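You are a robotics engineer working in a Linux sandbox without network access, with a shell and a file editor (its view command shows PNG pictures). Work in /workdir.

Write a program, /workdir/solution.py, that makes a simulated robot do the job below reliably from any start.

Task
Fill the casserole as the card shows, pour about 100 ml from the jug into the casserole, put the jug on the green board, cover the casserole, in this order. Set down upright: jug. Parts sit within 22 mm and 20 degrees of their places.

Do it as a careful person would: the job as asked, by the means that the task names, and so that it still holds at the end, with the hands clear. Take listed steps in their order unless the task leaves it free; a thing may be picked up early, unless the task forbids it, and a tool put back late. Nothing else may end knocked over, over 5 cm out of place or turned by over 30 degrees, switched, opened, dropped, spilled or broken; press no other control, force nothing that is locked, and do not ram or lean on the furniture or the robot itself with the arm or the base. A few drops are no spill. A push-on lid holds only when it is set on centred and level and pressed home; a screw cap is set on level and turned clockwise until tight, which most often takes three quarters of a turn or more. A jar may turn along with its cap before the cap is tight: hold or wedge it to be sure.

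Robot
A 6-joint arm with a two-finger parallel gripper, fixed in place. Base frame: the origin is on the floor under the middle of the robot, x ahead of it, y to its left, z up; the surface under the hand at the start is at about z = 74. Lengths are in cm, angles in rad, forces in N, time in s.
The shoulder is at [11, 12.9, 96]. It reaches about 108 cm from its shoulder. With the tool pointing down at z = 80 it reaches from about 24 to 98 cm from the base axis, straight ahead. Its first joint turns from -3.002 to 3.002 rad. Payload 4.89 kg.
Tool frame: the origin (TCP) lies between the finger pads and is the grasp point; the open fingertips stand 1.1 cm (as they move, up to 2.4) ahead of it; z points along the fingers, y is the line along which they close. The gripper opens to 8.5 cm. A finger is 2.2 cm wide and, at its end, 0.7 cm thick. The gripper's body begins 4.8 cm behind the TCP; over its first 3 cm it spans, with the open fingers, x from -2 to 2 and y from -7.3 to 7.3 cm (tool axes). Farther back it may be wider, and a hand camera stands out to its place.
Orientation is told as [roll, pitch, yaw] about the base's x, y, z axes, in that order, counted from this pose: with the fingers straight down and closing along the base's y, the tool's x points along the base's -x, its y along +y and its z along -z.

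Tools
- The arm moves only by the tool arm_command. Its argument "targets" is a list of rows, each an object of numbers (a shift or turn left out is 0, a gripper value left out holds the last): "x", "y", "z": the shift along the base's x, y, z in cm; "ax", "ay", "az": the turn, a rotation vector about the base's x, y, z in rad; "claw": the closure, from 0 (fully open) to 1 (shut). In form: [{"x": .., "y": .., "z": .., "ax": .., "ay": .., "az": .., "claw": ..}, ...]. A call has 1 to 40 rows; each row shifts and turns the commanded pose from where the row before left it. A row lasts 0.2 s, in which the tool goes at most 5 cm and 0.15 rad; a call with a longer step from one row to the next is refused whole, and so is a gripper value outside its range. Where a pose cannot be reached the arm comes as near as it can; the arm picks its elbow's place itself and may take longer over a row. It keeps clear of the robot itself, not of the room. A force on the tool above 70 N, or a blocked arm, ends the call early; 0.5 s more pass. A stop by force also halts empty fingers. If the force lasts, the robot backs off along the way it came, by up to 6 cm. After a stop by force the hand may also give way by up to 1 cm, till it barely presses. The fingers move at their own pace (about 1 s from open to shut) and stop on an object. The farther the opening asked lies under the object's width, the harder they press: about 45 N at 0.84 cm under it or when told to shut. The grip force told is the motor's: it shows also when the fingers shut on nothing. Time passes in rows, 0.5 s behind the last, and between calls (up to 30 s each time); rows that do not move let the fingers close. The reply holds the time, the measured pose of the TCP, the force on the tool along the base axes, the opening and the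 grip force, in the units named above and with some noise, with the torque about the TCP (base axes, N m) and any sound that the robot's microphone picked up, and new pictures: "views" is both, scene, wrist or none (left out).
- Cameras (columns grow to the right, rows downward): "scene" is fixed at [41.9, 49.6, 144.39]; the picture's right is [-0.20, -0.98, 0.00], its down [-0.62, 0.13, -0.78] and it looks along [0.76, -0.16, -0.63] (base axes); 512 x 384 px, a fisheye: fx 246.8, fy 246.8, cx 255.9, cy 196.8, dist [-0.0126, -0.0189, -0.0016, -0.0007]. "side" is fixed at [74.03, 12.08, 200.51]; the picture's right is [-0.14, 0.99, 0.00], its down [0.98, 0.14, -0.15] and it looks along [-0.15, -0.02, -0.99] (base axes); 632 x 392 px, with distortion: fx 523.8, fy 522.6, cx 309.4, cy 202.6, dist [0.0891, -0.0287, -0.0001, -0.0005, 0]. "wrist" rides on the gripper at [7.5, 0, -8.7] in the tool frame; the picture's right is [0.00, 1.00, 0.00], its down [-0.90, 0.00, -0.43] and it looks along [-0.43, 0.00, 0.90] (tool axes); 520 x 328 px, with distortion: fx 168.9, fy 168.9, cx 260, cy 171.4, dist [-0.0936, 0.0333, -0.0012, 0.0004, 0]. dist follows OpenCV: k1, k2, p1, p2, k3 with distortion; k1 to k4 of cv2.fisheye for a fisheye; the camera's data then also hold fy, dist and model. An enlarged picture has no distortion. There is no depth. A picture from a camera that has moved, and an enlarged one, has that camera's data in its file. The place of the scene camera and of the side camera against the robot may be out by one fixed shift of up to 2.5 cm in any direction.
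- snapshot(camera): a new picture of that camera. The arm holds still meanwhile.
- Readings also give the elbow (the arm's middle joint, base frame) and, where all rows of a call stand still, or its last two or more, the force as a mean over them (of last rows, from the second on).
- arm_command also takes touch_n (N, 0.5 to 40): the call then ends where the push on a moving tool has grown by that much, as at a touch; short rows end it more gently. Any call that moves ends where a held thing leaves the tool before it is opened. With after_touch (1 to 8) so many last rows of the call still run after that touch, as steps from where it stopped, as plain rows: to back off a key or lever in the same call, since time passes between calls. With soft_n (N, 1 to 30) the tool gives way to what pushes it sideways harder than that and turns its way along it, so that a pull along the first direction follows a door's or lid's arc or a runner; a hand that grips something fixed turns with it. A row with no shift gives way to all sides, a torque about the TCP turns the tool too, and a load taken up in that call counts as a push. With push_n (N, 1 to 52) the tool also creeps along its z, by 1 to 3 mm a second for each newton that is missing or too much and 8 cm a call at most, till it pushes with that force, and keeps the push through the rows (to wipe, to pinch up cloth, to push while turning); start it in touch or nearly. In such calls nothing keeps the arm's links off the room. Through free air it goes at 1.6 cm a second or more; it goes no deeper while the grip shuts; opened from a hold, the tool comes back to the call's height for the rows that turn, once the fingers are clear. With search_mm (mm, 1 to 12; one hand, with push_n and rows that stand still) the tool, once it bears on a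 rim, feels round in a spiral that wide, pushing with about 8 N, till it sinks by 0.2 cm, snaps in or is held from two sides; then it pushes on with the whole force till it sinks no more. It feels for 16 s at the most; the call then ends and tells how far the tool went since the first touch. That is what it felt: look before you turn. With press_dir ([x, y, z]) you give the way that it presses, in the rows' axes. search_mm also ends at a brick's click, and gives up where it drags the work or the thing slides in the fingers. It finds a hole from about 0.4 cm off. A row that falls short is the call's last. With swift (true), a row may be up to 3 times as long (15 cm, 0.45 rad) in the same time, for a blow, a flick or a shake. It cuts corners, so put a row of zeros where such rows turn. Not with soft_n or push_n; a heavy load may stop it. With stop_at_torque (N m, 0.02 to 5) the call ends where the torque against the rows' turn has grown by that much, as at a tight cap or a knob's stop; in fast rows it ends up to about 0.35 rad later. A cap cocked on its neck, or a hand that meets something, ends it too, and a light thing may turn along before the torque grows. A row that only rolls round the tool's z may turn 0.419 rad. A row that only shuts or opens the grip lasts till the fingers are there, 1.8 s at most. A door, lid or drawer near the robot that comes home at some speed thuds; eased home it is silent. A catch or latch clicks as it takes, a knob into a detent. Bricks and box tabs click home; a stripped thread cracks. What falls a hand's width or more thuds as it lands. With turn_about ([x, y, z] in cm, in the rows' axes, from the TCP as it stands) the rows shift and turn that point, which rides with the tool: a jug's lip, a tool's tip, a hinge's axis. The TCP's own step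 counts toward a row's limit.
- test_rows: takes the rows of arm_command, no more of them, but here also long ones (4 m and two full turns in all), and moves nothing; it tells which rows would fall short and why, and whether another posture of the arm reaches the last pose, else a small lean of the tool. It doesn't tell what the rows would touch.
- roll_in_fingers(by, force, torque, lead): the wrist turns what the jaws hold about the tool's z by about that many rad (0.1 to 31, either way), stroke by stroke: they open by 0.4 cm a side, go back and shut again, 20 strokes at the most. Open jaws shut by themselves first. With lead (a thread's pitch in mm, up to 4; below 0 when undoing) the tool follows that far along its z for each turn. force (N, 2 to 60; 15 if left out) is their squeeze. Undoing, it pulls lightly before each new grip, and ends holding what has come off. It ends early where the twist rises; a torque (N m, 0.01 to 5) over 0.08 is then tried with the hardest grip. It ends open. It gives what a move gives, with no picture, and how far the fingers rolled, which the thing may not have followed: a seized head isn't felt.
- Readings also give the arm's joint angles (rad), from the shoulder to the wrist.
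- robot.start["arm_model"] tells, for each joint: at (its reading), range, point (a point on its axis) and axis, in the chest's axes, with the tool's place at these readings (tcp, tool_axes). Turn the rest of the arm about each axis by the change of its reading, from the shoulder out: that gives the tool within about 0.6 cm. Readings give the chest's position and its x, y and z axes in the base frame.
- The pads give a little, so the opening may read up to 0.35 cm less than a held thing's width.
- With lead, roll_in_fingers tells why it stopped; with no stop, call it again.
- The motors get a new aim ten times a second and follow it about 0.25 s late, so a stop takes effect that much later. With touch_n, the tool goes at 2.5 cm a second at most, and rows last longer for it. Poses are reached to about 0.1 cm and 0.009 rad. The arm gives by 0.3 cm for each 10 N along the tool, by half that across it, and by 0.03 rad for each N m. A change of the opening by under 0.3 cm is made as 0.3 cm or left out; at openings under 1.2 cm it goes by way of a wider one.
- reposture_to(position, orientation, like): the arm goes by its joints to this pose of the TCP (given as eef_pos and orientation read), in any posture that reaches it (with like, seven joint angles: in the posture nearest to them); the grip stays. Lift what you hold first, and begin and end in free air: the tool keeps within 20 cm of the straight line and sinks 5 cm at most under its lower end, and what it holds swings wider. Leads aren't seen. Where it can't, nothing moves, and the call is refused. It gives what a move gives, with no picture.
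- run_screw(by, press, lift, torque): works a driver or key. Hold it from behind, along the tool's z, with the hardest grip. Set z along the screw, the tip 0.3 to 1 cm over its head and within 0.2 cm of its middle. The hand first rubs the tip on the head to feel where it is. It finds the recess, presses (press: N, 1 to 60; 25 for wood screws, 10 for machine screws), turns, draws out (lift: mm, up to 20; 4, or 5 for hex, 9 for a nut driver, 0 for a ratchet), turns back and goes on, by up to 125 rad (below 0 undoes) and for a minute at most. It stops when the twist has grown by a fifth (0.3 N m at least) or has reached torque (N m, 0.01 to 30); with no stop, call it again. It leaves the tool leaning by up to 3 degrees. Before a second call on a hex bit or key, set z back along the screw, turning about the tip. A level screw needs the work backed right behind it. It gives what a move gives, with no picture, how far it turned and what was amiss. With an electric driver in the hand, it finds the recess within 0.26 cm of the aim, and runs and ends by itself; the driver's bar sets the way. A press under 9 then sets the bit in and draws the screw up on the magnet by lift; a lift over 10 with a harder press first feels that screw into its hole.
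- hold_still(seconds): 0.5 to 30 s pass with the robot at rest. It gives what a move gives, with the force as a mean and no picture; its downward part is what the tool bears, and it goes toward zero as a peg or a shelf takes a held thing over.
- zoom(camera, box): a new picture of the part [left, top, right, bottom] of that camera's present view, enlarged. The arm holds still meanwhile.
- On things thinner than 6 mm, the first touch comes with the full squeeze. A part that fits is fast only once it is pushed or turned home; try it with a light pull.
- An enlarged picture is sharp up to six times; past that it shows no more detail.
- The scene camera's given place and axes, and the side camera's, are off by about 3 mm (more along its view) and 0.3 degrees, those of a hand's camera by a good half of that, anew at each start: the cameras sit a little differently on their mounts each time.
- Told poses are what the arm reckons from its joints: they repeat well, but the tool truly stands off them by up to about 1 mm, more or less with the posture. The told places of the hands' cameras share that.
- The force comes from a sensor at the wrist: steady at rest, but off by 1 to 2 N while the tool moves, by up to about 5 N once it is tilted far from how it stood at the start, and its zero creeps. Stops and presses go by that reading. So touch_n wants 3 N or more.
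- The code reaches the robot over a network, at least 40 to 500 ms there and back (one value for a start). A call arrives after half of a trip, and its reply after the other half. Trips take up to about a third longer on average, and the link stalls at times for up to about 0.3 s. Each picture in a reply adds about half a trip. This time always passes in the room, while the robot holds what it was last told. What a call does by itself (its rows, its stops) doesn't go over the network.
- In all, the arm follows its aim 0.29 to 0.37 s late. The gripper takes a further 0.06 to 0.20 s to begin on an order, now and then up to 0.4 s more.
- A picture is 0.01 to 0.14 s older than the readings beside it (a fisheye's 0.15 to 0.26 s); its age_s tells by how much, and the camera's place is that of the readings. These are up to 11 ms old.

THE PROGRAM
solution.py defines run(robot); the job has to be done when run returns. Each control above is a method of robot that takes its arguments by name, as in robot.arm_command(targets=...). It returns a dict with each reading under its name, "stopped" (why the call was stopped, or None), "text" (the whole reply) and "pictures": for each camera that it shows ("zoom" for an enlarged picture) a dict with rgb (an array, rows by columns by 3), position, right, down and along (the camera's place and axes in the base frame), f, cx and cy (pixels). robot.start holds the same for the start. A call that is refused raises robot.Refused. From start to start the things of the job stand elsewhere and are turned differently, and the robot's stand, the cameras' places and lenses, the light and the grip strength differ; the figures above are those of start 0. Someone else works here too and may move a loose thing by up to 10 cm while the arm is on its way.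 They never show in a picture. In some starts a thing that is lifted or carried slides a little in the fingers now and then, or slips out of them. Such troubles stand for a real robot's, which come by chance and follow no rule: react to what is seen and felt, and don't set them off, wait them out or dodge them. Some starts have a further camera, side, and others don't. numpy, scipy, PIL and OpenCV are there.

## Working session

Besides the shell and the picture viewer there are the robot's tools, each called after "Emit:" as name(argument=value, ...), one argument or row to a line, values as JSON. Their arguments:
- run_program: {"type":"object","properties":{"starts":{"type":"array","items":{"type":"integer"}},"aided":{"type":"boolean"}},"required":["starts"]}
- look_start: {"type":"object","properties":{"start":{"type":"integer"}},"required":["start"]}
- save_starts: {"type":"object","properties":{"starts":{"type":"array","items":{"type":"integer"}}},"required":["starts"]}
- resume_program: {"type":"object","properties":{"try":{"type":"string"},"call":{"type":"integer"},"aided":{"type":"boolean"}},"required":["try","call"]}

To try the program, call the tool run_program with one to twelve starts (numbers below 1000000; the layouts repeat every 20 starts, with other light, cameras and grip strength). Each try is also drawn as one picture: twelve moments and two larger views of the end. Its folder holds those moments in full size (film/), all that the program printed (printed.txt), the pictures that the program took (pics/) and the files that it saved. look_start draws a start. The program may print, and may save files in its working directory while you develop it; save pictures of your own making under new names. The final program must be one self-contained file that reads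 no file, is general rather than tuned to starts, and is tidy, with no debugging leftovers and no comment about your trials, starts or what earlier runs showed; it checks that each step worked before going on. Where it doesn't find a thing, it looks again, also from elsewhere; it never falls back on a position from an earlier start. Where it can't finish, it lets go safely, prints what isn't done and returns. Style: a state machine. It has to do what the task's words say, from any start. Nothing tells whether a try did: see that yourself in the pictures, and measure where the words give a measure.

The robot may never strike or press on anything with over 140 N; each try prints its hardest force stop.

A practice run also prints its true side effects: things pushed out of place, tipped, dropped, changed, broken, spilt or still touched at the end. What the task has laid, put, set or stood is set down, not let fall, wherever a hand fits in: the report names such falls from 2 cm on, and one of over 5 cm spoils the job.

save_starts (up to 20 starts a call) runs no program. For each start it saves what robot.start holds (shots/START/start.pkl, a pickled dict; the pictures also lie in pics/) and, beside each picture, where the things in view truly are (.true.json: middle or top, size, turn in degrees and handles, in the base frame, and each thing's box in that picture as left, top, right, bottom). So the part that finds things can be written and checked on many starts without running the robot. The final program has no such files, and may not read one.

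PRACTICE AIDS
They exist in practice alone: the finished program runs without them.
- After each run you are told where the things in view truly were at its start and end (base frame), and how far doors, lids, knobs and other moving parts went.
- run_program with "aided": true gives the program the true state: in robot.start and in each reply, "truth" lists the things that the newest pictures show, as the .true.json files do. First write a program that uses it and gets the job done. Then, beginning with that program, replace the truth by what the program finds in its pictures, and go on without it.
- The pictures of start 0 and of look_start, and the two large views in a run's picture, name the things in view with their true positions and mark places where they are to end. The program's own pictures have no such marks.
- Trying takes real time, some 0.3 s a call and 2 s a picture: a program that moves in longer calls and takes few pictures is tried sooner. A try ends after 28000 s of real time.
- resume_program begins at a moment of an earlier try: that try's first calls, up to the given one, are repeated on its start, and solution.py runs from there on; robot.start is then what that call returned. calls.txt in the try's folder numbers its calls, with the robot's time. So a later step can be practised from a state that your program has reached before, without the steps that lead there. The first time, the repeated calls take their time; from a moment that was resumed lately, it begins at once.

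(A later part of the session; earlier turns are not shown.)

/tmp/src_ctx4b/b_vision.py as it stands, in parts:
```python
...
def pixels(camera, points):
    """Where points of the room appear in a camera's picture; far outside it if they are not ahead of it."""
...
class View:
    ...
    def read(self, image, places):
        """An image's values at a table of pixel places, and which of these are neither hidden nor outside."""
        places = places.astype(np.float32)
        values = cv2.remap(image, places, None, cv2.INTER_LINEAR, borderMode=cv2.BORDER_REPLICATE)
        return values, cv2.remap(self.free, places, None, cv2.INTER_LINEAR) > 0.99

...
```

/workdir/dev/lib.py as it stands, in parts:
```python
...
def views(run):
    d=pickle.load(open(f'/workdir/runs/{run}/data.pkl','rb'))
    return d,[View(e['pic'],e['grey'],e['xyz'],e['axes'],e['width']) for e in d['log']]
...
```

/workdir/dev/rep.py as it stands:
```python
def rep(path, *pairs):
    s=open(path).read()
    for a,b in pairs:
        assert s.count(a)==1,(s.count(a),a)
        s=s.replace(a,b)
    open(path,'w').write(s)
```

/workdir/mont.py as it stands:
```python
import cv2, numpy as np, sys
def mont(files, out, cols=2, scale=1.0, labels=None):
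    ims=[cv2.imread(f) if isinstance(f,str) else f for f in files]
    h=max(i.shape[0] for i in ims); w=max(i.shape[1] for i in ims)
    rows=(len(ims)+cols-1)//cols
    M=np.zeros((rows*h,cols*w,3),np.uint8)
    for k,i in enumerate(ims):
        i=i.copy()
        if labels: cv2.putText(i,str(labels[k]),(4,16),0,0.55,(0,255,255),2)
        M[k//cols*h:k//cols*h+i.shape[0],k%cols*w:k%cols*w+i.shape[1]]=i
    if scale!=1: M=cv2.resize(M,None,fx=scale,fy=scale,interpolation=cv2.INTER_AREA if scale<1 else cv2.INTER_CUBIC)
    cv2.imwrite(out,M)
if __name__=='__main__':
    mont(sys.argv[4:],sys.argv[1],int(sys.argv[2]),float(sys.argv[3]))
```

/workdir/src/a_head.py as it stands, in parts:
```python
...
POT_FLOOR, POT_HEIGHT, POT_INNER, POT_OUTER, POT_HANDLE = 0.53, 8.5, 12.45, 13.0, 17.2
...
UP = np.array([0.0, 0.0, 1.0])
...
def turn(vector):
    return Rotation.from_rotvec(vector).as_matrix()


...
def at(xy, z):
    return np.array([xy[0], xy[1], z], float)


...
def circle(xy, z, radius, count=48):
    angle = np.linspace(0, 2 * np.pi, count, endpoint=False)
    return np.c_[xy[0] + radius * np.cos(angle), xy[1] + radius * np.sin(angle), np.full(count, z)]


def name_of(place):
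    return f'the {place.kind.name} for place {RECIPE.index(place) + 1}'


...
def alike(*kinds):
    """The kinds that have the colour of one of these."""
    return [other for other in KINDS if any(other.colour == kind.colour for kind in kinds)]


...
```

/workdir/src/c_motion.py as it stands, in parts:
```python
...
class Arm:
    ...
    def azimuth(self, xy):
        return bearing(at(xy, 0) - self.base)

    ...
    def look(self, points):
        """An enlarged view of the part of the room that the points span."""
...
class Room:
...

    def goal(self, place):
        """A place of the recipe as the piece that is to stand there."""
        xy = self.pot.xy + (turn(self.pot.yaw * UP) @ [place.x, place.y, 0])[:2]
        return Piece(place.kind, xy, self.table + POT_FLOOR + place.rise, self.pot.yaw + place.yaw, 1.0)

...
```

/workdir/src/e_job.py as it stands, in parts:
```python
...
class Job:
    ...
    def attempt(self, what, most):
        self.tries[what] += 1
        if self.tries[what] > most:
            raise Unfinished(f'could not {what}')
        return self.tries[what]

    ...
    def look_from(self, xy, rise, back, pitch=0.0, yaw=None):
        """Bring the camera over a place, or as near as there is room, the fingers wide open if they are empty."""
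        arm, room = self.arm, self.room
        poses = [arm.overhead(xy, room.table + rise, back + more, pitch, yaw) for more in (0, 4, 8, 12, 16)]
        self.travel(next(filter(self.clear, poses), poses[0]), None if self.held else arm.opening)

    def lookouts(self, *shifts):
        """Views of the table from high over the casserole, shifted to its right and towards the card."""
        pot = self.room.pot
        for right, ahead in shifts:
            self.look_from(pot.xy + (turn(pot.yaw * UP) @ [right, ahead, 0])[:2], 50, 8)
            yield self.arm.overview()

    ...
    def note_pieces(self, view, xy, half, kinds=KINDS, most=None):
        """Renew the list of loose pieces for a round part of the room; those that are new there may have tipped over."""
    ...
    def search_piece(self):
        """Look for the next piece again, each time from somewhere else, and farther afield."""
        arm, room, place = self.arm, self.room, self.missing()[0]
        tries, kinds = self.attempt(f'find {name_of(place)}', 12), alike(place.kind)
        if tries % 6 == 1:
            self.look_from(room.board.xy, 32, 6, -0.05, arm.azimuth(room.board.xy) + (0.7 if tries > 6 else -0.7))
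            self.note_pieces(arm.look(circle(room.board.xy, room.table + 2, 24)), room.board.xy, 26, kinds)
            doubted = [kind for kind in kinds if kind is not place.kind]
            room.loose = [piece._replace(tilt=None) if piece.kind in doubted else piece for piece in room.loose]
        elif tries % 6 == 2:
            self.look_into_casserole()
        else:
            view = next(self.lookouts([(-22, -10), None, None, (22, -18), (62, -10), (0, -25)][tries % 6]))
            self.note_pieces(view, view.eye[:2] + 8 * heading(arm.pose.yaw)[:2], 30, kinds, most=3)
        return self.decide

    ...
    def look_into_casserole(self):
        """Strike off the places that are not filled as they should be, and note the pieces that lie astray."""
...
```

```bash
cd /workdir && sed -n 1,290p src/b_vision.py
```

```text
# ---------------------------------------------------------------- pictures

def pixels(camera, points):
    """Where points of the room appear in a camera's picture; far outside it if they are not ahead of it."""
    offset = np.asarray(points, float) - camera['position']
    depth = offset @ camera['along']
    ahead = np.maximum(depth, 1e-3)
    x, y = offset @ camera['right'] / ahead, offset @ camera['down'] / ahead
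    if camera.get('dist') is not None:
        k1, k2, p1, p2, k3 = camera['dist']
        square = x * x + y * y
        bounded = np.minimum(square, 4.5)
        gain = 1 + k1 * bounded + k2 * bounded ** 2 + k3 * bounded ** 3
        x, y = (x * gain + 2 * p1 * x * y + p2 * (square + 2 * x * x),
                y * gain + 2 * p2 * x * y + p1 * (square + 2 * y * y))
    found = np.stack([camera['cx'] + camera['f'] * x, camera['cy'] + camera.get('fy', camera['f']) * y], -1)
    return np.where(depth[..., None] > 1e-3, np.clip(found, -1e4, 1e4), -1e4)


def neutral_grey(rgb):
    """The commonest nearly neutral colour of a picture."""
    colours = cv2.GaussianBlur(rgb, (0, 0), 2)[::3, ::3].reshape(-1, 3) + 4.0
    colours = colours[colours.min(1) > 0.5 * np.median(colours)]
    tint = np.log(colours[:, [0, 2]] / colours[:, [1]])
    centre = np.zeros(2)
    for reach in (0.3, 0.2, 0.12, 0.08):
        near = np.linalg.norm(tint - centre, axis=1) < reach
        if near.any():
            centre, grey = np.median(tint[near], 0), np.median(colours[near], 0)
        elif reach == 0.3:
            return np.median(colours, 0)
    return grey


def table_grey(view, pot, otherwise):
    """The colour of the bare table on the robot's side of the casserole."""
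    plan = Plan(view, pot.xy, pot.z, 26, 0.5)
    bare = plan.seen & (plan.apart(pot.xy) > 19) & (plan.apart((0, 0)) < np.hypot(*pot.xy) + 5)
    bare &= np.hypot(plan.colour[..., 0], plan.colour[..., 1]) < 0.15
    return np.median(plan.draw(view.camera['rgb'])[bare], 0) + 4.0 if bare.sum() > 100 else otherwise


class View:
    """A picture of the hand's camera, as red/green, blue/green and brightness against the table's grey (logs)."""

    def __init__(self, picture, grey, position, axes, width):
        self.camera, self.likenesses = picture, {}
        self.eye = np.asarray(picture['position'], float)
        logs = np.log((cv2.GaussianBlur(picture['rgb'].astype(np.float32), (0, 0), 0.9) + 4) / np.float32(grey))
        self.colour = np.dstack([logs[..., 0] - logs[..., 1], logs[..., 2] - logs[..., 1], logs.mean(2)])
        self.free = np.ones(logs.shape[:2], np.float32)
        corners = np.array(list(itertools.product((-1.05, 1.05), repeat=3)))
        finger = np.vstack([ball[:3] + ball[3] * corners for ball in finger_balls(width) if ball[2] > -6.5])
        pad = finger[finger[:, 2] > fingertip(width) - 4]
        links = np.vstack([finger[finger[:, 2] < fingertip(width) - 3], [[2, 1, -6.3], [2, 7, -6.3]]])
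        for part in (pad, pad * [1, -1, 1], links, links * [1, -1, 1], circle((0, 0), -6.3, 3.3)):
            outline = pixels(picture, part @ axes.T + position)
            cv2.fillConvexPoly(self.free, cv2.convexHull(np.round(outline).astype(np.int32)), 0)

    def read(self, image, places):
        """An image's values at a table of pixel places, and which of these are neither hidden nor outside."""
        places = places.astype(np.float32)
        values = cv2.remap(image, places, None, cv2.INTER_LINEAR, borderMode=cv2.BORDER_REPLICATE)
        return values, cv2.remap(self.free, places, None, cv2.INTER_LINEAR) > 0.99

    def probe(self, image, points):
        """An image's values where a table of points of the room appears."""
        return self.read(image, pixels(self.camera, points))

    def likeness(self, colour):
        """How much each pixel has a colour."""
        if colour not in self.likenesses:
            red, blue, shade = cv2.split(cv2.GaussianBlur(self.colour, (0, 0), 0.8))
            off, chroma = wrap(np.degrees(np.arctan2(blue, red)) - colour.hue, 360), np.hypot(red, blue)
            vivid = chroma * np.exp(shade)
            margins = [chroma / colour.chroma * 3 - 2, (vivid - colour.vivid[0]) / 0.08, (colour.vivid[1] - vivid) / 0.08]
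            self.likenesses[colour] = np.float32(np.exp(-(off / colour.spread) ** 4) * np.clip(np.min(margins, 0), 0, 1))
        return self.likenesses[colour]


class Plan:
    """A view redrawn as a map of a level plane."""

    def __init__(self, view, xy, z, half, step):
        self.view, self.step = view, step
        span = np.arange(-half, half + step / 2, step)
        x, y = np.meshgrid(xy[0] + span, xy[1] + span)
        self.points = np.dstack([x, y, np.full_like(x, z)])
        self.places = pixels(view.camera, self.points)
        self.colour, self.seen = view.read(view.colour, self.places)

    def draw(self, image):
        return self.view.read(image, self.places)[0]

    def mean(self, image, kernel, least=0.6):
        """The mean of a map under a kernel at every place; NaN where too little of the kernel is seen."""
        kernel = np.float32(kernel) / np.sum(kernel)
        seen = self.seen.astype(np.float32)
        share = cv2.filter2D(seen, -1, kernel, borderType=cv2.BORDER_CONSTANT)
        total = cv2.filter2D(np.float32(image) * seen, -1, kernel, borderType=cv2.BORDER_CONSTANT)
        return np.where(share > least, total / np.maximum(share, 1e-3), np.nan)

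    def band(self, image, inner, outer, least=0.6):
        count = int(outer / self.step) + 1
        radius = np.hypot(*np.mgrid[-count:count + 1, -count:count + 1]) * self.step
        return self.mean(image, (radius >= inner) & (radius <= outer), least)

    def apart(self, xy):
        return np.hypot(self.points[..., 0] - xy[0], self.points[..., 1] - xy[1])

    def peaks(self, score, least, gap, most):
        """The best places of a score as (xy, score, cell), best first."""
        score, found = np.nan_to_num(score, nan=-9.0), []
        while len(found) < most and score.max() > least:
            cell = np.unravel_index(score.argmax(), score.shape)
            found.append((self.points[cell][:2], float(score[cell]), cell))
            score = np.where(self.apart(self.points[cell]) < gap, -9.0, score)
        return found


def stations(view, points, *others):
    """Evenly spaced places on the part of the points' hull that lies in a view.

    Gives the outward normals there, the places, and the matching places of moved copies; None if too little is in view.
    """
    hull = cv2.convexHull(points.astype(np.float32), returnPoints=False).ravel()
    after = np.roll(hull, -1)
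    within = ((points > 0) & (points < view.free.shape[::-1])).all(1)
    lengths = np.linalg.norm(points[after] - points[hull], axis=1) * (within[hull] & within[after])
    if np.mean(lengths > 0) < 0.25:
        return None
    steps = np.interp((np.arange(72) + 0.5) / 72 * lengths.sum(), np.r_[0, np.cumsum(lengths)], np.arange(len(hull) + 1))
    side, part = steps.astype(int), (steps % 1)[:, None]
    normals = (points[after] - points[hull])[side, ::-1] * [1, -1] / np.maximum(lengths[side, None], 1e-9)
    return [normals] + [each[hull[side]] * (1 - part) + each[after[side]] * part for each in (points, *others)]


def fit_outline(view, shape, start, spans, inside=None, strong=0.3):
    """Fit the outlines of the convex bodies shape(parameters) to a picture's edges.

    inside is an image that is high within the outlines. Gives the parameters and the share of the outlines found.
    """
    best, spans = np.array(start, float), np.array(spans, float)
    grid = np.array(list(itertools.product(*[np.linspace(-1, 1, 9) if span else [0] for span in spans])))
    support = 0.0
    for shrink in (1, 0.4, 0.15, 0.05):
        bodies = [pixels(view.camera, body) for body in shape(best)]
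        nudged = [[pixels(view.camera, body) for body in shape(best + nudge)] for nudge in np.diag(spans * 0.01)]
        outlines = [stations(view, *copies) for copies in zip(bodies, *nudged)]
        if not all(outlines):
            return best, 0.0
        normals, places, *moved = [np.vstack(parts) for parts in zip(*outlines)]
        rates = np.stack([((each - places) * normals).sum(1) * 100 * shrink for each in moved], 1)
        reach = int(min(np.abs(rates).sum(1).max(), 150)) + 8
        lines = places[:, None] + normals[:, None] * np.arange(-reach, reach + 1)[None, :, None]
        colour, seen = view.read(view.colour, lines)
        seen = cv2.erode(seen.astype(np.uint8), np.ones((1, 5), np.uint8)) > 0
        edge = np.linalg.norm(gaussian_filter1d(colour, 1.2, axis=1, order=1), axis=2) * 5 / strong
        edge = np.tanh(edge)
        if inside is not None:
            falls = -gaussian_filter1d(view.read(inside, lines)[0], 1.5, axis=1, order=1) * 5
            edge = 0.6 * edge + 0.6 * np.clip(falls, -1, 1)
        used = seen[:, reach]
        if used.mean() < 0.3:
            return best, 0.0
        edge = np.where(seen, edge, np.median(edge[seen]))
        soft = gaussian_filter1d(edge, max(np.median(np.abs(rates).max(1)) / 8, 0.5), axis=1)[used]
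        shifts = np.clip(grid @ rates[used].T + reach, 0, 2 * reach - 1e-3)
        low, rows = shifts.astype(int), np.arange(used.sum())
        part = shifts - low
        choice = np.argmax((soft[rows, low] * (1 - part) + soft[rows, low + 1] * part).mean(1))
        best = best + grid[choice] * spans * shrink
        on = np.clip(np.round(shifts[choice]).astype(int), 1, 2 * reach - 1)
        support = np.mean(np.max([edge[used][rows, on + k] for k in (-1, 0, 1)], axis=0) > 0.4)
    return best, float(support)


def contrast(view, image, body, coloured=False):
    """How much higher an image is within a convex body's outline than round it; zero if much of it is hidden.

    Round a coloured body, ground that is much paler than the body does not count.
    """
    found = stations(view, pixels(view.camera, body))
    if not found:
        return 0.0
    outline = found[1]
    scales = np.array([0.35, 0.65, 0.82, 0.92, 1.1, 1.2])[:, None, None]
    rings = outline.mean(0) + (outline - outline.mean(0)) * scales
    values, seen = view.read(image, rings)
    if seen[:4].mean() < 0.7:
        return 0.0
    if coloured:
        chroma = np.linalg.norm(view.read(view.colour, rings)[0][..., :2], axis=2)
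        seen[4:] &= chroma[4:] > 0.75 * np.median(chroma[:4][seen[:4]])
    return float(max(values[:4][seen[:4]].mean() - (values[4:] * seen[4:]).mean(), 0))


# ---------------------------------------------------------------- finding the things

def spot_pot(view, table):
    """Likely places of the casserole: a warm disc with neutral surroundings."""
    plan = Plan(view, view.eye, table + POT_HEIGHT, 90, 0.5)
    warm = plan.draw(view.likeness(WARM))
    score = plan.band(warm, 0, POT_INNER) - plan.band(warm, POT_OUTER + 0.5, POT_OUTER + 3, 0.5)
    return [xy for xy, _, _ in plan.peaks(score, 0.55, 15, 2)]


def fit_pot(view, xy, table, reach=1.5, rise=0.0):
    """The casserole's place from its rim and its turn (either way round) from its handles."""
    def rim(p):
        return [circle(p, p[2] + POT_HEIGHT, POT_INNER), circle(p, p[2] + POT_HEIGHT, POT_OUTER)]

    found, quality = fit_outline(view, rim, [xy[0], xy[1], table], [reach, reach, rise], strong=0.25)
    yaws = np.radians(np.arange(0, 180, 0.5))
    bar = np.array([(16.7, y) for y in np.linspace(-2.8, 2.8, 8)]
                   + [(x, side * (4.15 - 0.12 * (x - 13.5))) for x in np.linspace(13.5, 15.8, 5) for side in (1, -1)])
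    outward = np.array([(1, 0)] * 8 + [(0, 1), (0, -1)] * 5)
    shade = []
    for shift in (0, 1, -1):
        spots = (bar + shift * outward) @ [1, 1j]
        spots = np.r_[spots, -spots][None] * np.exp(1j * yaws)[:, None]
        points = np.dstack([spots.real, spots.imag, np.full(spots.shape, POT_HEIGHT - 1.3)]) + found
        shade.append(view.probe(view.colour[..., 2], points))
    seen = shade[0][1] & shade[1][1] & shade[2][1]
    stands_out = np.clip(shade[0][0] - np.maximum(shade[1][0], shade[2][0]), -0.1, 0.5) * seen
    score = gaussian_filter1d(stands_out.sum(1) / np.maximum(seen.sum(1), 18), 3, mode='wrap')
    yaw = yaws[score.argmax()] if score.max() > 0.08 else None
    return Spot(found[:2], found[2], yaw, quality)


def track_pot(view, pot):
    """The casserole near where it was, from as much of its rim as shows; None if it does not."""
    shifts = sorted(itertools.product(np.arange(-12, 13, 4), repeat=2), key=np.linalg.norm)
    best = None
    for shift in shifts[:37]:
        seen = fit_pot(view, pot.xy + shift, pot.z, 2.5)
        inner, shown = view.probe(view.likeness(WARM), circle(seen.xy, pot.z + POT_HEIGHT, POT_INNER - 1.2)[None])
        quality = seen.quality * min(2 * (inner * shown).sum() / max(shown.sum(), 1), 1)
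        if quality > (best.quality if best else 0.68):
            best = pot._replace(xy=seen.xy, quality=quality)
        if best and best.quality > 0.8:
            break
    return best


def find_card(view, pot):
    """The middle of the card's lower edge and the direction in which it is read, looked for behind the casserole."""
    def rise(inner, outer):
        (within, seen), (beyond, seen_too) = view.probe(view.colour[..., 2], inner), view.probe(view.colour[..., 2], outer)
        at_rim = inner + (view.eye - inner) * ((pot.z + POT_HEIGHT - inner[..., 2:]) / (view.eye[2] - inner[..., 2:]))
        seen &= seen_too & (np.linalg.norm(at_rim[..., :2] - pot.xy, axis=-1) > POT_OUTER + 1)
        return (np.clip(within - beyond, -0.1, 0.25) * seen).sum(1) / np.maximum(seen.sum(1), 0.3 * seen.shape[1])

    centre, best = at(pot.xy, pot.z + 0.2), (0.06, None, None)
    gaps, span = np.arange(POT_OUTER, 36, 0.25)[:, None, None], np.arange(-26, 26.1, 0.5)[None, :, None]
    for yaw in pot.yaw + np.pi / 2 + np.radians(np.arange(-30, 31)):
        edge = centre + gaps * heading(yaw) + span * heading(yaw + np.pi / 2)
        score = rise(edge + 0.5 * heading(yaw), edge - 0.5 * heading(yaw))
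        if score.max() > best[0]:
            best = (score.max(), centre + gaps[score.argmax(), 0] * heading(yaw), yaw)
    if best[1] is None:
        return None
    _, middle, yaw = best
    left, corners = heading(yaw + np.pi / 2), card_corners(middle, centre[2], yaw)
    slope = np.linspace(0.02, 0.2, 12)[None, :, None] * (corners[3] - corners[0])
    shifts = np.arange(-22, 22.1, 0.25)[:, None, None]
    score = np.min([rise(corner + slope + (shifts - 0.5 * side) * left, corner + slope + (shifts + 0.5 * side) * left)
                    for corner, side in ((corners[0], 1), (corners[1], -1))], 0)
    return Spot((middle + shifts[score.argmax(), 0] * left)[:2], pot.z, yaw, min(score.max() / 0.12, 1.0))


def find_board(view, table):
    """The green board; its quality tells how much of it is in view."""
    plan = Plan(view, view.eye, table + BOARD_TOP, 90, 0.3)
    green = (plan.draw(view.likeness(GREEN)) > 0.5) & plan.seen
    green = cv2.morphologyEx(green.astype(np.uint8), cv2.MORPH_OPEN, np.ones((2, 2), np.uint8))
    green = cv2.morphologyEx(green, cv2.MORPH_CLOSE, np.ones((5, 5), np.uint8))
    best = None
    for contour in cv2.findContours(green, cv2.RETR_EXTERNAL, cv2.CHAIN_APPROX_SIMPLE)[0]:
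        centre, size, degrees = cv2.minAreaRect(contour)
        ratio = np.sort(size)[::-1] * plan.step / BOARD_SIZE
        filled = cv2.contourArea(cv2.convexHull(contour)) * plan.step ** 2 / np.prod(BOARD_SIZE)
        quality = min(filled, 1) - np.abs(ratio - 1).sum() / 2
        if quality > (0.25 if best is None else best.quality):
            yaw = np.radians(degrees + (90 if size[0] < size[1] else 0))
            best = Spot(plan.points[0, 0, :2] + np.array(centre) * plan.step, table + BOARD_TOP, yaw, quality)
    return best
```

```bash
cd /workdir && sed -n 290,430p src/b_vision.py
```

```text
def track_board(view, board):
    """The board near where it was, from as much of its edge as shows; None if it does not."""
    unit = circle((0, 0), 0, 1, 64)
    edge = np.sign(unit) * np.abs(unit) ** 0.04 * np.r_[BOARD_SIZE, 0] / 2
    edge = np.vstack([edge + (np.roll(edge, 1, 0) - edge) * part for part in np.arange(0, 1, 0.125)])
    edge *= 1 - 1e-6 * (edge ** 2).sum(1, keepdims=True)
    for spans in ([2, 2, 0.05], [10, 10, 0.2]):
        found, quality = fit_outline(view, lambda p: [edge @ turn(p[2] * UP).T + at(p, board.z)], [*board.xy, board.yaw],
                                     spans, view.likeness(GREEN))
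        if quality > 0.7:
            return Spot(found[:2], board.z, found[2], quality)
    return None


def find_clutter(view, pot, board):
    """Large things beyond the board that are coloured neither like the table nor like wood, as (xy, radius)."""
    plan = Plan(view, view.eye, pot.z + CLUTTER_HEIGHT / 4, 60, 0.5)
    odd = plan.seen & (np.linalg.norm(plan.colour[..., :2], axis=2) > 0.2) & (plan.draw(view.likeness(WARM)) < 0.1)
    odd &= (plan.apart(pot.xy) > WORKSPACE - 10) & (board_gap(board, plan.points) > 1.5)
    odd = cv2.morphologyEx(odd.astype(np.uint8), cv2.MORPH_OPEN, np.ones((11, 11), np.uint8))
    discs = map(cv2.minEnclosingCircle, cv2.findContours(odd, cv2.RETR_EXTERNAL, cv2.CHAIN_APPROX_SIMPLE)[0])
    return [(plan.points[0, 0, :2] + np.array(centre) * plan.step, radius * plan.step) for centre, radius in discs]


def fit_piece(view, kind, xy, z, yaw, reach=0.8):
    """The pose of an upright piece near a guess; its quality joins the outline's and the colour's agreement."""
    like = view.likeness(kind.colour)
    swing = 0.45 if kind.oriented else 0.0
    found = [xy[0], xy[1], yaw, 1.0]
    for spans in ([reach, reach, swing, 0], [0.2, 0.2, swing / 2, 0.04]):
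        found, support = fit_outline(view, lambda p: [piece_points(kind, p, z, p[2], p[3])], found, spans, like)
    quality = contrast(view, like, piece_points(kind, found, z, found[2]), True) * (1 + support) / 2
    return Piece(kind, found[:2], z, found[2], quality)


def find_pieces(view, xy, half, ground, kinds=KINDS):
    """The pieces within a distance of a place, best first; ground(kind, xy) tells how high they stand."""
    found = []
    for kind in kinds:
        plan = Plan(view, xy, ground(kind, xy) + height(kind) / 2, half + 7, 0.2)
        drawn = plan.draw(view.likeness(kind.colour))
        count = int((kind.half[0] + 2) / plan.step)
        cells = np.dstack(np.mgrid[-count:count + 1, -count:count + 1][::-1]) * plan.step
        yaws = np.radians(np.arange(0, 180, 15)) if kind.half[0] > 1.5 * kind.half[1] else [0.0]
        scores = []
        for yaw in yaws:
            local = np.abs(cells @ turn(yaw * UP)[:2, :2])
            within, gap, around = [((local / (np.array(kind.half) + grow)) ** kind.square).sum(2) < 1
                                   for grow in (-0.2, 0.5, 1.3)]
            scores.append(np.nan_to_num(plan.mean(drawn, within) - plan.mean(drawn, around & ~gap, 0.4)))
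        score = np.where(plan.apart(xy) < half, np.max(scores, 0), 0)
        for place, _, cell in plan.peaks(score, 0.25, 1.2 * kind.half[0] + 0.5, 9):
            turns = np.radians([0, 45, 90, 135]) if kind is POTATO else [yaws[np.argmax([s[cell] for s in scores])]]
            found += [fit_piece(view, kind, place, ground(kind, place), yaw) for yaw in turns]
    kept = []
    for piece in sorted(found, key=lambda piece: -piece.quality):
        rivals = [other for other in kept if abs(other.z - piece.z) < 1.5]
        if piece.quality > 0.4 and all(piece_gap(other, at(piece.xy, other.z)) > 0.5 for other in rivals):
            kept.append(piece)
    return kept


def trace(view, colour, centre):
    """The outline of the patch of a colour round a point, as points of the room that are as far away as that one."""
    ray = (centre - view.eye) / np.linalg.norm(centre - view.eye)
    across = np.cross(ray, view.camera['down'])
    spokes = circle((0, 0), 0, 1)[:, :2] @ [across, np.cross(ray, across)] / np.linalg.norm(across)
    radii = np.arange(0.4, 3.2, 0.03)
    points = centre + spokes[:, None] * radii[None, :, None]
    colours, seen = view.probe(view.colour, points)
    edge = np.tanh(12 * np.linalg.norm(gaussian_filter1d(colours, 1.2, axis=1, order=1), axis=2))
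    score = (0.5 * edge + 0.09 * np.cumsum(view.probe(view.likeness(colour), points)[0] - 0.4, 1)) * seen
    total, links = np.zeros(len(radii)), []
    for spoke in np.vstack([score] * 3):
        ways = total - 5 * np.subtract.outer(radii, radii) ** 2
        total, links = ways.max(1) + spoke, [ways.argmax(1)] + links
    steps = list(itertools.accumulate(links, lambda step, link: link[step], initial=total.argmax()))
    chosen = np.arange(len(spokes)), np.array(steps[2 * len(spokes) - 1:len(spokes) - 1:-1])
    return points[chosen][seen[chosen] & np.roll(seen, -3, 1)[chosen]]


def tangent_planes(views, colour, centre):
    """The middle of a patch that shows in several views, and the planes (normal, offset) that touch it; or None."""
    for _ in range(3):
        outlines = [trace(view, colour, centre) for view in views]
        if min(map(len, outlines)) < 24:
            return None
        rays = [outline.mean(0) - view.eye for view, outline in zip(views, outlines)]
        across = [np.eye(3) - np.outer(ray, ray) / (ray @ ray) for ray in rays]
        centre = np.linalg.solve(sum(across), sum(each @ view.eye for each, view in zip(across, views)))
    normals = np.vstack([np.cross(np.gradient(outline, axis=0), outline - view.eye)
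                         for view, outline in zip(views, outlines)])
    normals /= np.linalg.norm(normals, axis=1, keepdims=True)
    return centre, normals, (normals * np.vstack(outlines)).sum(1)


def domed(view, colour, centre):
    """Whether a patch darkens towards its outline, as a dome does and a cut face does not."""
    outline = trace(view, colour, centre)
    rings = outline.mean(0) + (outline - outline.mean(0)) * np.array([0.4, 0.85])[:, None, None]
    inner, outer = np.median(view.probe(view.colour[..., 2], rings)[0], 1)
    return inner - outer > 0.08


def fit_tumbled(views, piece):
    """A piece in whatever way it lies, from three views, the second from above; None if they do not show one."""
    planes = tangent_planes(views, piece.kind.colour, at(piece.xy, piece.z + 1.3))
    if not planes:
        return None
    centre, normals, offsets = planes

    def misses(p, body):
        points = (1 + p[6]) * body @ turn(p[3:6]).T + p[:3]
        return np.r_[(normals @ points.T).max(1) - offsets, 8 * p[6], [0.25 * (points[:, 2].min() - piece.z)] * 16]

    fits = []
    for kind, start in itertools.product(alike(piece.kind), Rotation.create_group('O').as_rotvec()):
        body = piece_points(kind, (0, 0), -max(kind.profile, key=itemgetter(1))[0], 0.0)
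        fit = least_squares(misses, np.r_[centre, start, 0], loss='cauchy', f_scale=0.08, max_nfev=25, args=(body,))
        fits.append((np.sqrt(2 * fit.cost / len(offsets)), kind, fit.x[:3], turn(fit.x[3:6]), body))
    if piece.kind is POTATO:
        dome = domed(views[1], POTATO.colour, centre)
        fits = [(misfit + 0.02 * (dome != (axes[2, 2] > -0.42)), kind, waist, axes, body)
                for misfit, kind, waist, axes, body in fits]
    misfit, kind, waist, axes, body = min(fits, key=itemgetter(0))
    points = body @ axes.T + waist
    quality = np.mean([contrast(view, view.likeness(kind.colour), points, True) for view in views])
    if quality < 0.55 or misfit > 0.12:
        return None
    top = -axes[:, 2] if kind.colour is ORANGE and axes[2, 2] < 0 else axes[:, 2]
    tilt, foot = np.arccos(np.clip(top[2], -1, 1)), points[:, 2].min()
    foot = piece.z if foot < piece.z + 0.4 else foot
    if 0.6 < tilt < 2.9:
        return Piece(kind, waist[:2], foot, bearing(top), quality, tilt)
    return Piece(kind, waist[:2], foot, bearing(axes[:, 0]), quality, np.pi * (tilt > 1))


def spot_lid(view, table):
    """Likely places of the lid: a darker disc within a lighter ring, with a dark knob."""
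    plan = Plan(view, view.eye, table + LID_RING, 90, 0.3)
```

```bash
cd /workdir && grep -n "search_piece" -A6 runs/036_start76/log.txt | grep "pic " | head -14 | cut -c1-60;  grep -n "search_piece" -A6 runs/036_start62/log.txt | grep "pic " | head -14 | cut -c1-60; python - <<'E'
exec(open('dev/lib.py').read())
ims=[];labs=[]
for run,xy in (('036_start76',(68.9,12.0)),('036_start62',(55.3,-56.1))):
    d,V=views(run); L=d['log']
    idx=[i for i,e in enumerate(L) if e['state'] in('search_piece',)][:8]
    if run.endswith('76'): idx=[27]+idx[:7]
    for i in idx:
        v=V[i]; u=pixels(v.camera,at(xy,75.2)); im=v.camera['rgb'][...,::-1]
        r=int(np.linalg.norm(pixels(v.camera,at(xy,75.2)+9*v.camera['right'])-u))
        if r>300 or r<3 or u.min()<-50: continue
        M=np.float32([[100/r,0,100-u[0]*100/r],[0,100/r,100-u[1]*100/r]])
        ims.append(cv2.warpAffine(im,M,(200,200),flags=cv2.INTER_CUBIC)); labs.append('%s %d'%(run[-2:],i))
mont(ims,'v/a.png',6,1,labels=labs)
E
```

```text
388: 443.5    pic 64 search_piece
393- 446.3    pic 65 examine_piece
412- 464.1    pic 71 look_into_casserole
431- 474.4    pic 74 lookouts
437- 478.2    pic 75 lookouts
443- 482.9    pic 76 lookouts
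449- 485.8    pic 77 lookouts
455: 491.0    pic 78 search_piece
460- 493.3    pic 79 examine_piece
479- 511.7    pic 85 look_into_casserole
498- 522.0    pic 88 lookouts
513- 535.1    pic 92 lookouts
519- 539.7    pic 93 lookouts
525- 542.8    pic 94 lookouts
832:1085.8    pic 114 search_piece
838-1090.6    pic 115 look_into_casserole
864-1104.1    pic 118 lookouts
870-1107.6    pic 119 lookouts
876-1112.2    pic 120 lookouts
882-1115.1    pic 121 lookouts
888:1120.1    pic 122 search_piece
894-1124.2    pic 123 look_into_casserole
920-1137.3    pic 126 lookouts
926-1140.8    pic 127 lookouts
932-1145.5    pic 128 lookouts
938-1148.4    pic 129 lookouts
```

View /workdir/v/a.png

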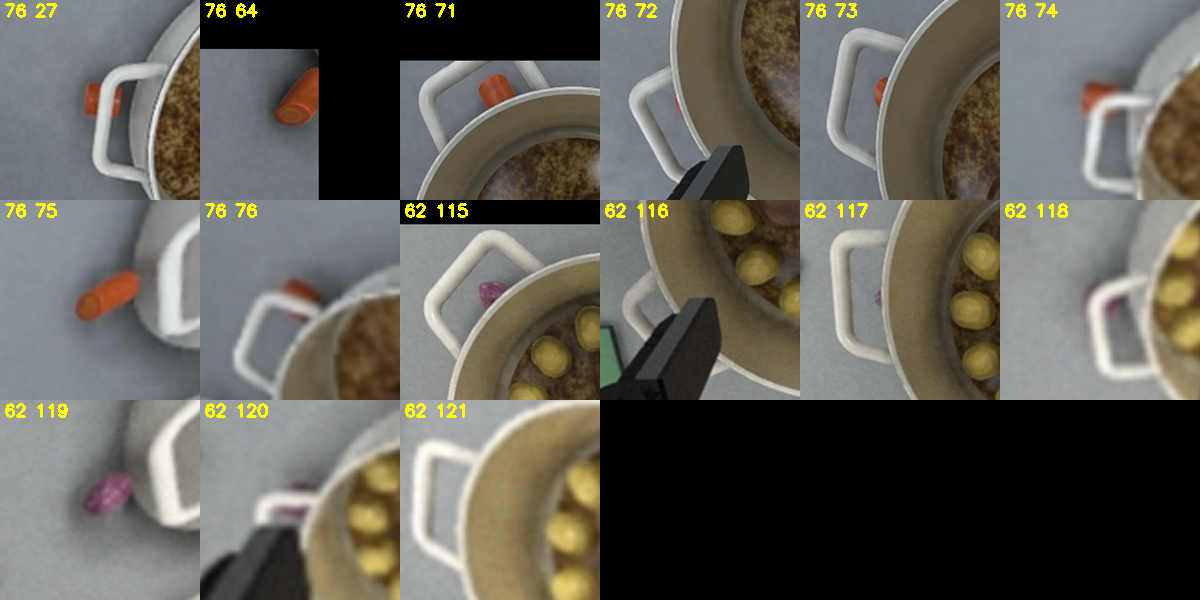

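```bash
cd /workdir && python - <<'E'
exec(open('dev/rep.py').read())
rep('src/c_motion.py',
('''    def goal(self, place):
        """A place of the recipe as the piece that is to stand there."""
        xy = self.pot.xy + (turn(self.pot.yaw * UP) @ [place.x, place.y, 0])[:2]
''','''    def from_pot(self, right, ahead):
        """The place so far to the casserole's right and towards the card."""
        return self.pot.xy + (turn(self.pot.yaw * UP) @ [right, ahead, 0])[:2]

    def goal(self, place):
        """A place of the recipe as the piece that is to stand there."""
        xy = self.from_pot(place.x, place.y)
'''))
rep('src/e_job.py',
('''        pot = self.room.pot
        for right, ahead in shifts:
            self.look_from(pot.xy + (turn(pot.yaw * UP) @ [right, ahead, 0])[:2], 50, 8)
''','''        for right, ahead in shifts:
            self.look_from(self.room.from_pot(right, ahead), 50, 8)
'''),
('''        tries, kinds = self.attempt(f'find {name_of(place)}', 12), alike(place.kind)
        if tries % 6 == 1:
            self.look_from(room.board.xy, 32, 6, -0.05, arm.azimuth(room.board.xy) + (0.7 if tries > 6 else -0.7))
''','''        again, step = divmod(self.attempt(f'find {name_of(place)}', 14) - 1, 7)
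        kinds = alike(place.kind)
        if step == 0:
            self.look_from(room.board.xy, 32, 6, -0.05, arm.azimuth(room.board.xy) + (0.7 if again else -0.7))
'''),
('''        elif tries % 6 == 2:
            self.look_into_casserole()
        else:
            view = next(self.lookouts([(-22, -10), None, None, (22, -18), (62, -10), (0, -25)][tries % 6]))
''','''        elif step == 1:
            self.look_into_casserole()
        elif step == 2:
            foot = room.from_pot(POT_HANDLE, 0)
            self.look_from(room.from_pot(32, 0), 24, 8 * again)
            self.note_pieces(arm.look(circle(foot, room.table + 2, 14)), foot, 13, kinds)
        else:
            view = next(self.lookouts([(22, -18), (62, -10), (0, -25), (-22, -10)][step - 3]))
'''))
E
./mk.sh dev/x_handle.py
```

```text
2014 solution.py
```

Emit:
run_program(
  starts=[62,64,76,65],
  aided=true,
)

```text
start 62: the program ran to its end; ended at 1296 s after 578 calls; force stops 0; side effects: none; picture: runs/038_start62/film.png
truly, at the start (base frame, cm): casserole middle [66.0, -45.1, 78.3], turned -134.0 degrees; seared beef joint middle [23.8, -88.5, 76.7], turned 110.0 degrees; seared beef joint middle [20.1, -76.0, 76.7], turned 104.0 degrees; carrot chunk middle [50.3, -83.9, 76.2], turned 163.0 degrees; carrot chunk middle [48.5, -77.7, 76.2], turned 110.0 degrees; carrot chunk middle [46.7, -71.6, 76.2], turned -110.0 degrees; carrot chunk middle [44.8, -65.5, 76.2], turned 159.0 degrees; carrot chunk middle [44.2, -85.7, 76.2], turned 152.0 degrees; potato half middle [38.2, -87.4, 76.0], turned -162.0 degrees; potato half middle [36.4, -81.3, 76.0], turned -72.0 degrees; potato half middle [34.6, -75.2, 76.0], turned -138.0 degrees; potato half middle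 [32.8, -69.0, 76.0], turned 142.0 degrees; potato half middle [38.8, -67.2, 76.0], turned -147.0 degrees; peeled shallot middle [42.4, -79.5, 76.4], turned 113.0 degrees; peeled shallot middle [40.6, -73.4, 76.4], turned -166.0 degrees; carrot round middle [31.8, -89.3, 75.4], turned -140.0 degrees
truly, at the end (base frame, cm): casserole middle [66.0, -45.1, 78.3], turned -134.0 degrees; seared beef joint middle [63.7, -42.7, 76.4], turned 46.0 degrees; seared beef joint middle [68.3, -47.6, 76.4], turned 46.0 degrees; carrot chunk middle [74.6, -47.3, 75.9], turned -149.0 degrees; carrot chunk middle [68.3, -36.5, 75.9], turned 142.0 degrees; carrot chunk middle [74.5, -42.8, 75.9], turned -34.0 degrees; carrot chunk middle [72.3, -38.7, 75.9], turned 81.0 degrees; carrot chunk middle [63.6, -36.5, 75.9], turned -136.0 degrees; potato half middle [57.3, -42.9, 75.8], turned -15.0 degrees; potato half middle [68.4, -53.8, 75.8], turned -68.0 degrees; potato half middle [64.0, -53.7, 75.8], turned -102.0 degrees; potato half middle [59.7, -51.7, 75.8], turned -135.0 degrees; potato half middle [57.4, -47.7, 75.8], turned -162.0 degrees; peeled shallot middle [59.5, -38.8, 76.2], turned 40.0 degrees; peeled shallot middle [72.2, -51.2, 76.2], turned -147.0 degrees; carrot round middle [66.6, -48.7, 78.9], turned -115.0 degrees
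left beef joint at 4 18.8
64 again: the arm was stopped (forced)
127 again: the arm was stopped (stopped in row 3: the held thing left the tool; the commanded pose is now the measured one)
left carrot chunk at 2 15.7
230 again: the arm was stopped (forced)
left carrot chunk at -12 14.2
280 again: the arm was stopped (forced)
left carrot chunk at -6 15.7
650 again: the arm was stopped (forced)
822 again: the arm did not get there
959 again: what was held has left the fingers
left shallot at -14 14.8
1035 again: the arm was stopped (forced)

start 64: the program ran to its end; ended at 985 s after 517 calls; force stops 0; side effects: none; picture: runs/038_start64/film.png
truly, at the start (base frame, cm): casserole middle [63.5, -53.6, 78.3], turned -138.0 degrees; seared beef joint middle [13.4, -63.2, 76.7], turned 44.0 degrees; seared beef joint middle [23.3, -54.8, 76.7], turned 38.0 degrees; carrot chunk middle [28.4, -85.6, 76.2], turned 97.0 degrees; carrot chunk middle [33.2, -81.4, 76.2], turned 44.0 degrees; carrot chunk middle [38.1, -77.3, 76.2], turned -176.0 degrees; carrot chunk middle [43.0, -73.2, 76.2], turned 93.0 degrees; carrot chunk middle [24.3, -80.8, 76.2], turned 86.0 degrees; potato half middle [20.2, -76.0, 76.0], turned 132.0 degrees; potato half middle [25.1, -71.8, 76.0], turned -138.0 degrees; potato half middle [29.9, -67.7, 76.0], turned 156.0 degrees; potato half middle [34.8, -63.6, 76.0], turned 76.0 degrees; potato half middle [38.9, -68.4, 76.0], turned 147.0 degrees; peeled shallot middle [29.2, -76.6, 76.4], turned 47.0 degrees; peeled shallot middle [34.0, -72.5, 76.4], turned 128.0 degrees; carrot round middle [15.9, -70.9, 75.4], turned 154.0 degrees
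truly, at the end (base frame, cm): casserole middle [60.5, -53.8, 78.3], turned -140.0 degrees; seared beef joint middle [62.8, -56.3, 76.4], turned 38.0 degrees; seared beef joint middle [18.1, -64.9, 79.8], turned 131.0 degrees; carrot chunk middle [28.4, -85.6, 76.2], turned 97.0 degrees; carrot chunk middle [33.2, -81.5, 76.2], turned 44.0 degrees; carrot chunk middle [38.1, -77.3, 76.2], turned -176.0 degrees; carrot chunk middle [43.0, -73.2, 76.2], turned 93.0 degrees; carrot chunk middle [24.3, -80.8, 76.2], turned 86.0 degrees; potato half middle [20.2, -76.0, 76.0], turned 132.0 degrees; potato half middle [25.1, -71.9, 76.0], turned -138.0 degrees; potato half middle [29.9, -67.7, 76.0], turned 156.0 degrees; potato half middle [34.8, -63.6, 76.0], turned 76.0 degrees; potato half middle [38.9, -68.4, 76.0], turned 147.0 degrees; peeled shallot middle [29.1, -76.7, 76.4], turned 47.0 degrees; peeled shallot middle [34.0, -72.5, 76.4], turned 128.0 degrees; carrot round middle [15.8, -70.9, 75.4], turned 154.0 degrees
left beef joint at -2 19.1
93 again: the arm was stopped (forced)
126 again: something is in the way of the beef joint for place 2
156 again: the casserole has moved
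217 again: the beef joint is no longer where it was
282 again: the beef joint is no longer where it was
348 again: the beef joint is no longer where it was
414 again: the beef joint is no longer where it was
478 again: the beef joint is no longer where it was
545 again: the beef joint is no longer where it was
610 again: the beef joint is no longer where it was
674 again: the beef joint is no longer where it was
736 again: the beef joint is no longer where it was
798 again: the beef joint is no longer where it was
860 again: the beef joint is no longer where it was
921 again: the beef joint is no longer where it was
Stopped: could not take the beef joint for place 2. Not done: filling the casserole, pouring the wine, putting the jug on the board, covering the casserole.

start 76: the program ran to its end; ended at 933 s after 469 calls; force stops 0; side effects: none; picture: runs/038_start76/film.png
truly, at the start (base frame, cm): casserole middle [69.3, 27.5, 78.3], turned -89.0 degrees; seared beef joint middle [55.7, -2.9, 76.7], turned -34.0 degrees; seared beef joint middle [66.1, -10.8, 76.7], turned -39.0 degrees; carrot chunk middle [37.1, -22.4, 76.2], turned 20.0 degrees; carrot chunk middle [42.2, -26.2, 76.2], turned -34.0 degrees; carrot chunk middle [47.3, -30.1, 76.2], turned 106.0 degrees; carrot chunk middle [52.4, -33.9, 76.2], turned 16.0 degrees; carrot chunk middle [40.9, -17.3, 76.2], turned 8.0 degrees; potato half middle [44.7, -12.3, 76.0], turned 54.0 degrees; potato half middle [49.8, -16.2, 76.0], turned 144.0 degrees; potato half middle [54.9, -20.0, 76.0], turned 79.0 degrees; potato half middle [60.0, -23.9, 76.0], turned -1.0 degrees; potato half middle [56.2, -28.9, 76.0], turned 70.0 degrees; peeled shallot middle [46.0, -21.2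, 76.4], turned -31.0 degrees; peeled shallot middle [51.1, -25.1, 76.4], turned 50.0 degrees; carrot round middle [48.7, -7.0, 75.4], turned 76.0 degrees
truly, at the end (base frame, cm): casserole middle [69.3, 27.5, 78.3], turned -89.0 degrees; seared beef joint middle [66.1, 27.5, 76.4], turned -90.0 degrees; seared beef joint middle [72.7, 27.5, 76.4], turned 90.0 degrees; carrot chunk middle [64.8, 35.3, 75.9], turned -4.0 degrees; carrot chunk middle [73.7, 35.2, 75.9], turned 78.0 degrees; carrot chunk middle [61.5, 31.9, 75.9], turned 31.0 degrees; carrot chunk middle [76.9, 32.1, 75.9], turned 53.0 degrees; carrot chunk middle [69.3, 36.3, 75.9], turned 125.0 degrees; potato half middle [65.1, 19.4, 75.8], turned 62.0 degrees; potato half middle [61.6, 22.7, 75.8], turned -151.0 degrees; potato half middle [74.0, 20.0, 75.8], turned 113.0 degrees; potato half middle [77.1, 23.2, 75.8], turned -27.0 degrees; potato half middle [69.7, 18.5, 75.8], turned -89.0 degrees; peeled shallot middle [60.2, 27.3, 76.2], turned -2.0 degrees; peeled shallot middle [78.1, 27.7, 76.2], turned 80.0 degrees; carrot round middle [66.1, 29.8, 78.9], turned 80.0 degrees
left beef joint at -59 18.8
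62 again: the arm was stopped (forced)
83 again: the fingers met something over the beef joint
left carrot chunk at -3 15.1
207 again: the arm was stopped (forced)
left carrot chunk at -61 15.7
264 again: the arm was stopped (forced)
left potato half at 30 16.0
582 again: the arm was stopped (forced)
left potato half at -27 15.8
657 again: the arm was stopped (forced)

start 65: the program ran to its end; ended at 1402 s after 575 calls; force stops 0; side effects: none; picture: runs/038_start65/film.png
truly, at the start (base frame, cm): casserole middle [67.1, 8.9, 78.3], turned -93.0 degrees; seared beef joint middle [90.8, -41.6, 76.7], turned -162.0 degrees; seared beef joint middle [78.2, -45.0, 76.7], turned -167.0 degrees; carrot chunk middle [86.9, -15.0, 76.2], turned -108.0 degrees; carrot chunk middle [80.7, -16.7, 76.2], turned -161.0 degrees; carrot chunk middle [74.5, -18.4, 76.2], turned -22.0 degrees; carrot chunk middle [68.3, -20.0, 76.2], turned -112.0 degrees; carrot chunk middle [88.5, -21.1, 76.2], turned -120.0 degrees; potato half middle [90.1, -27.2, 76.0], turned -74.0 degrees; potato half middle [84.0, -28.9, 76.0], turned 17.0 degrees; potato half middle [77.8, -30.5, 76.0], turned -49.0 degrees; potato half middle [71.6, -32.2, 76.0], turned -129.0 degrees; potato half middle [70.0, -26.1, 76.0], turned -58.0 degrees; peeled shallot middle [82.3, -22.8, 76.4], turned -158.0 degrees; peeled shallot middle [76.1, -24.4, 76.4], turned -78.0 degrees; carrot round middle [91.9, -33.7, 75.4], turned -52.0 degrees
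truly, at the end (base frame, cm): casserole middle [67.1, 8.9, 78.3], turned -93.0 degrees; seared beef joint middle [63.8, 8.9, 76.4], turned -93.0 degrees; seared beef joint middle [70.5, 8.7, 76.4], turned -92.0 degrees; carrot chunk middle [59.4, 13.8, 75.9], turned 120.0 degrees; carrot chunk middle [71.8, 16.2, 75.9], turned -91.0 degrees; carrot chunk middle [67.5, 17.6, 75.9], turned 81.0 degrees; carrot chunk middle [62.9, 16.9, 75.9], turned -161.0 degrees; carrot chunk middle [74.8, 12.9, 75.9], turned -76.0 degrees; potato half middle [74.7, 4.0, 75.8], turned -32.0 degrees; potato half middle [59.0, 4.7, 75.8], turned -153.0 degrees; potato half middle [71.3, 1.1, 75.8], turned -67.0 degrees; potato half middle [66.8, -0.2, 75.8], turned -94.0 degrees; potato half middle [62.3, 1.2, 75.8], turned 54.0 degrees; peeled shallot middle [75.9, 8.5, 76.2], turned -143.0 degrees; peeled shallot middle [57.5, -1.4, 75.6], turned 124.0 degrees; carrot round middle [91.9, -33.7, 75.4], turned -52.0 degrees
left carrot chunk at -9 14.7
174 again: the arm was stopped (forced)
left potato half at -9 15.9
541 again: the arm was stopped (forced)
left shallot at 9 14.6
810 again: the arm was stopped (forced)
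left shallot at 8 14.3
950 again: the arm was stopped (forced)
left shallot at -40 14.5
1086 again: the arm was stopped (forced)
1126 again: the fingers met something over the shallot
1167 again: the fingers met something over the shallot
1208 again: the fingers met something over the shallot
1249 again: the fingers met something over the shallot
1290 again: the fingers met something over the shallot
1332 again: the fingers met something over the shallot
1374 again: the fingers met something over the shallot
Stopped: could not take the shallot for place 14. Not done: filling the casserole, pouring the wine, putting the jug on the board, covering the casserole.
```

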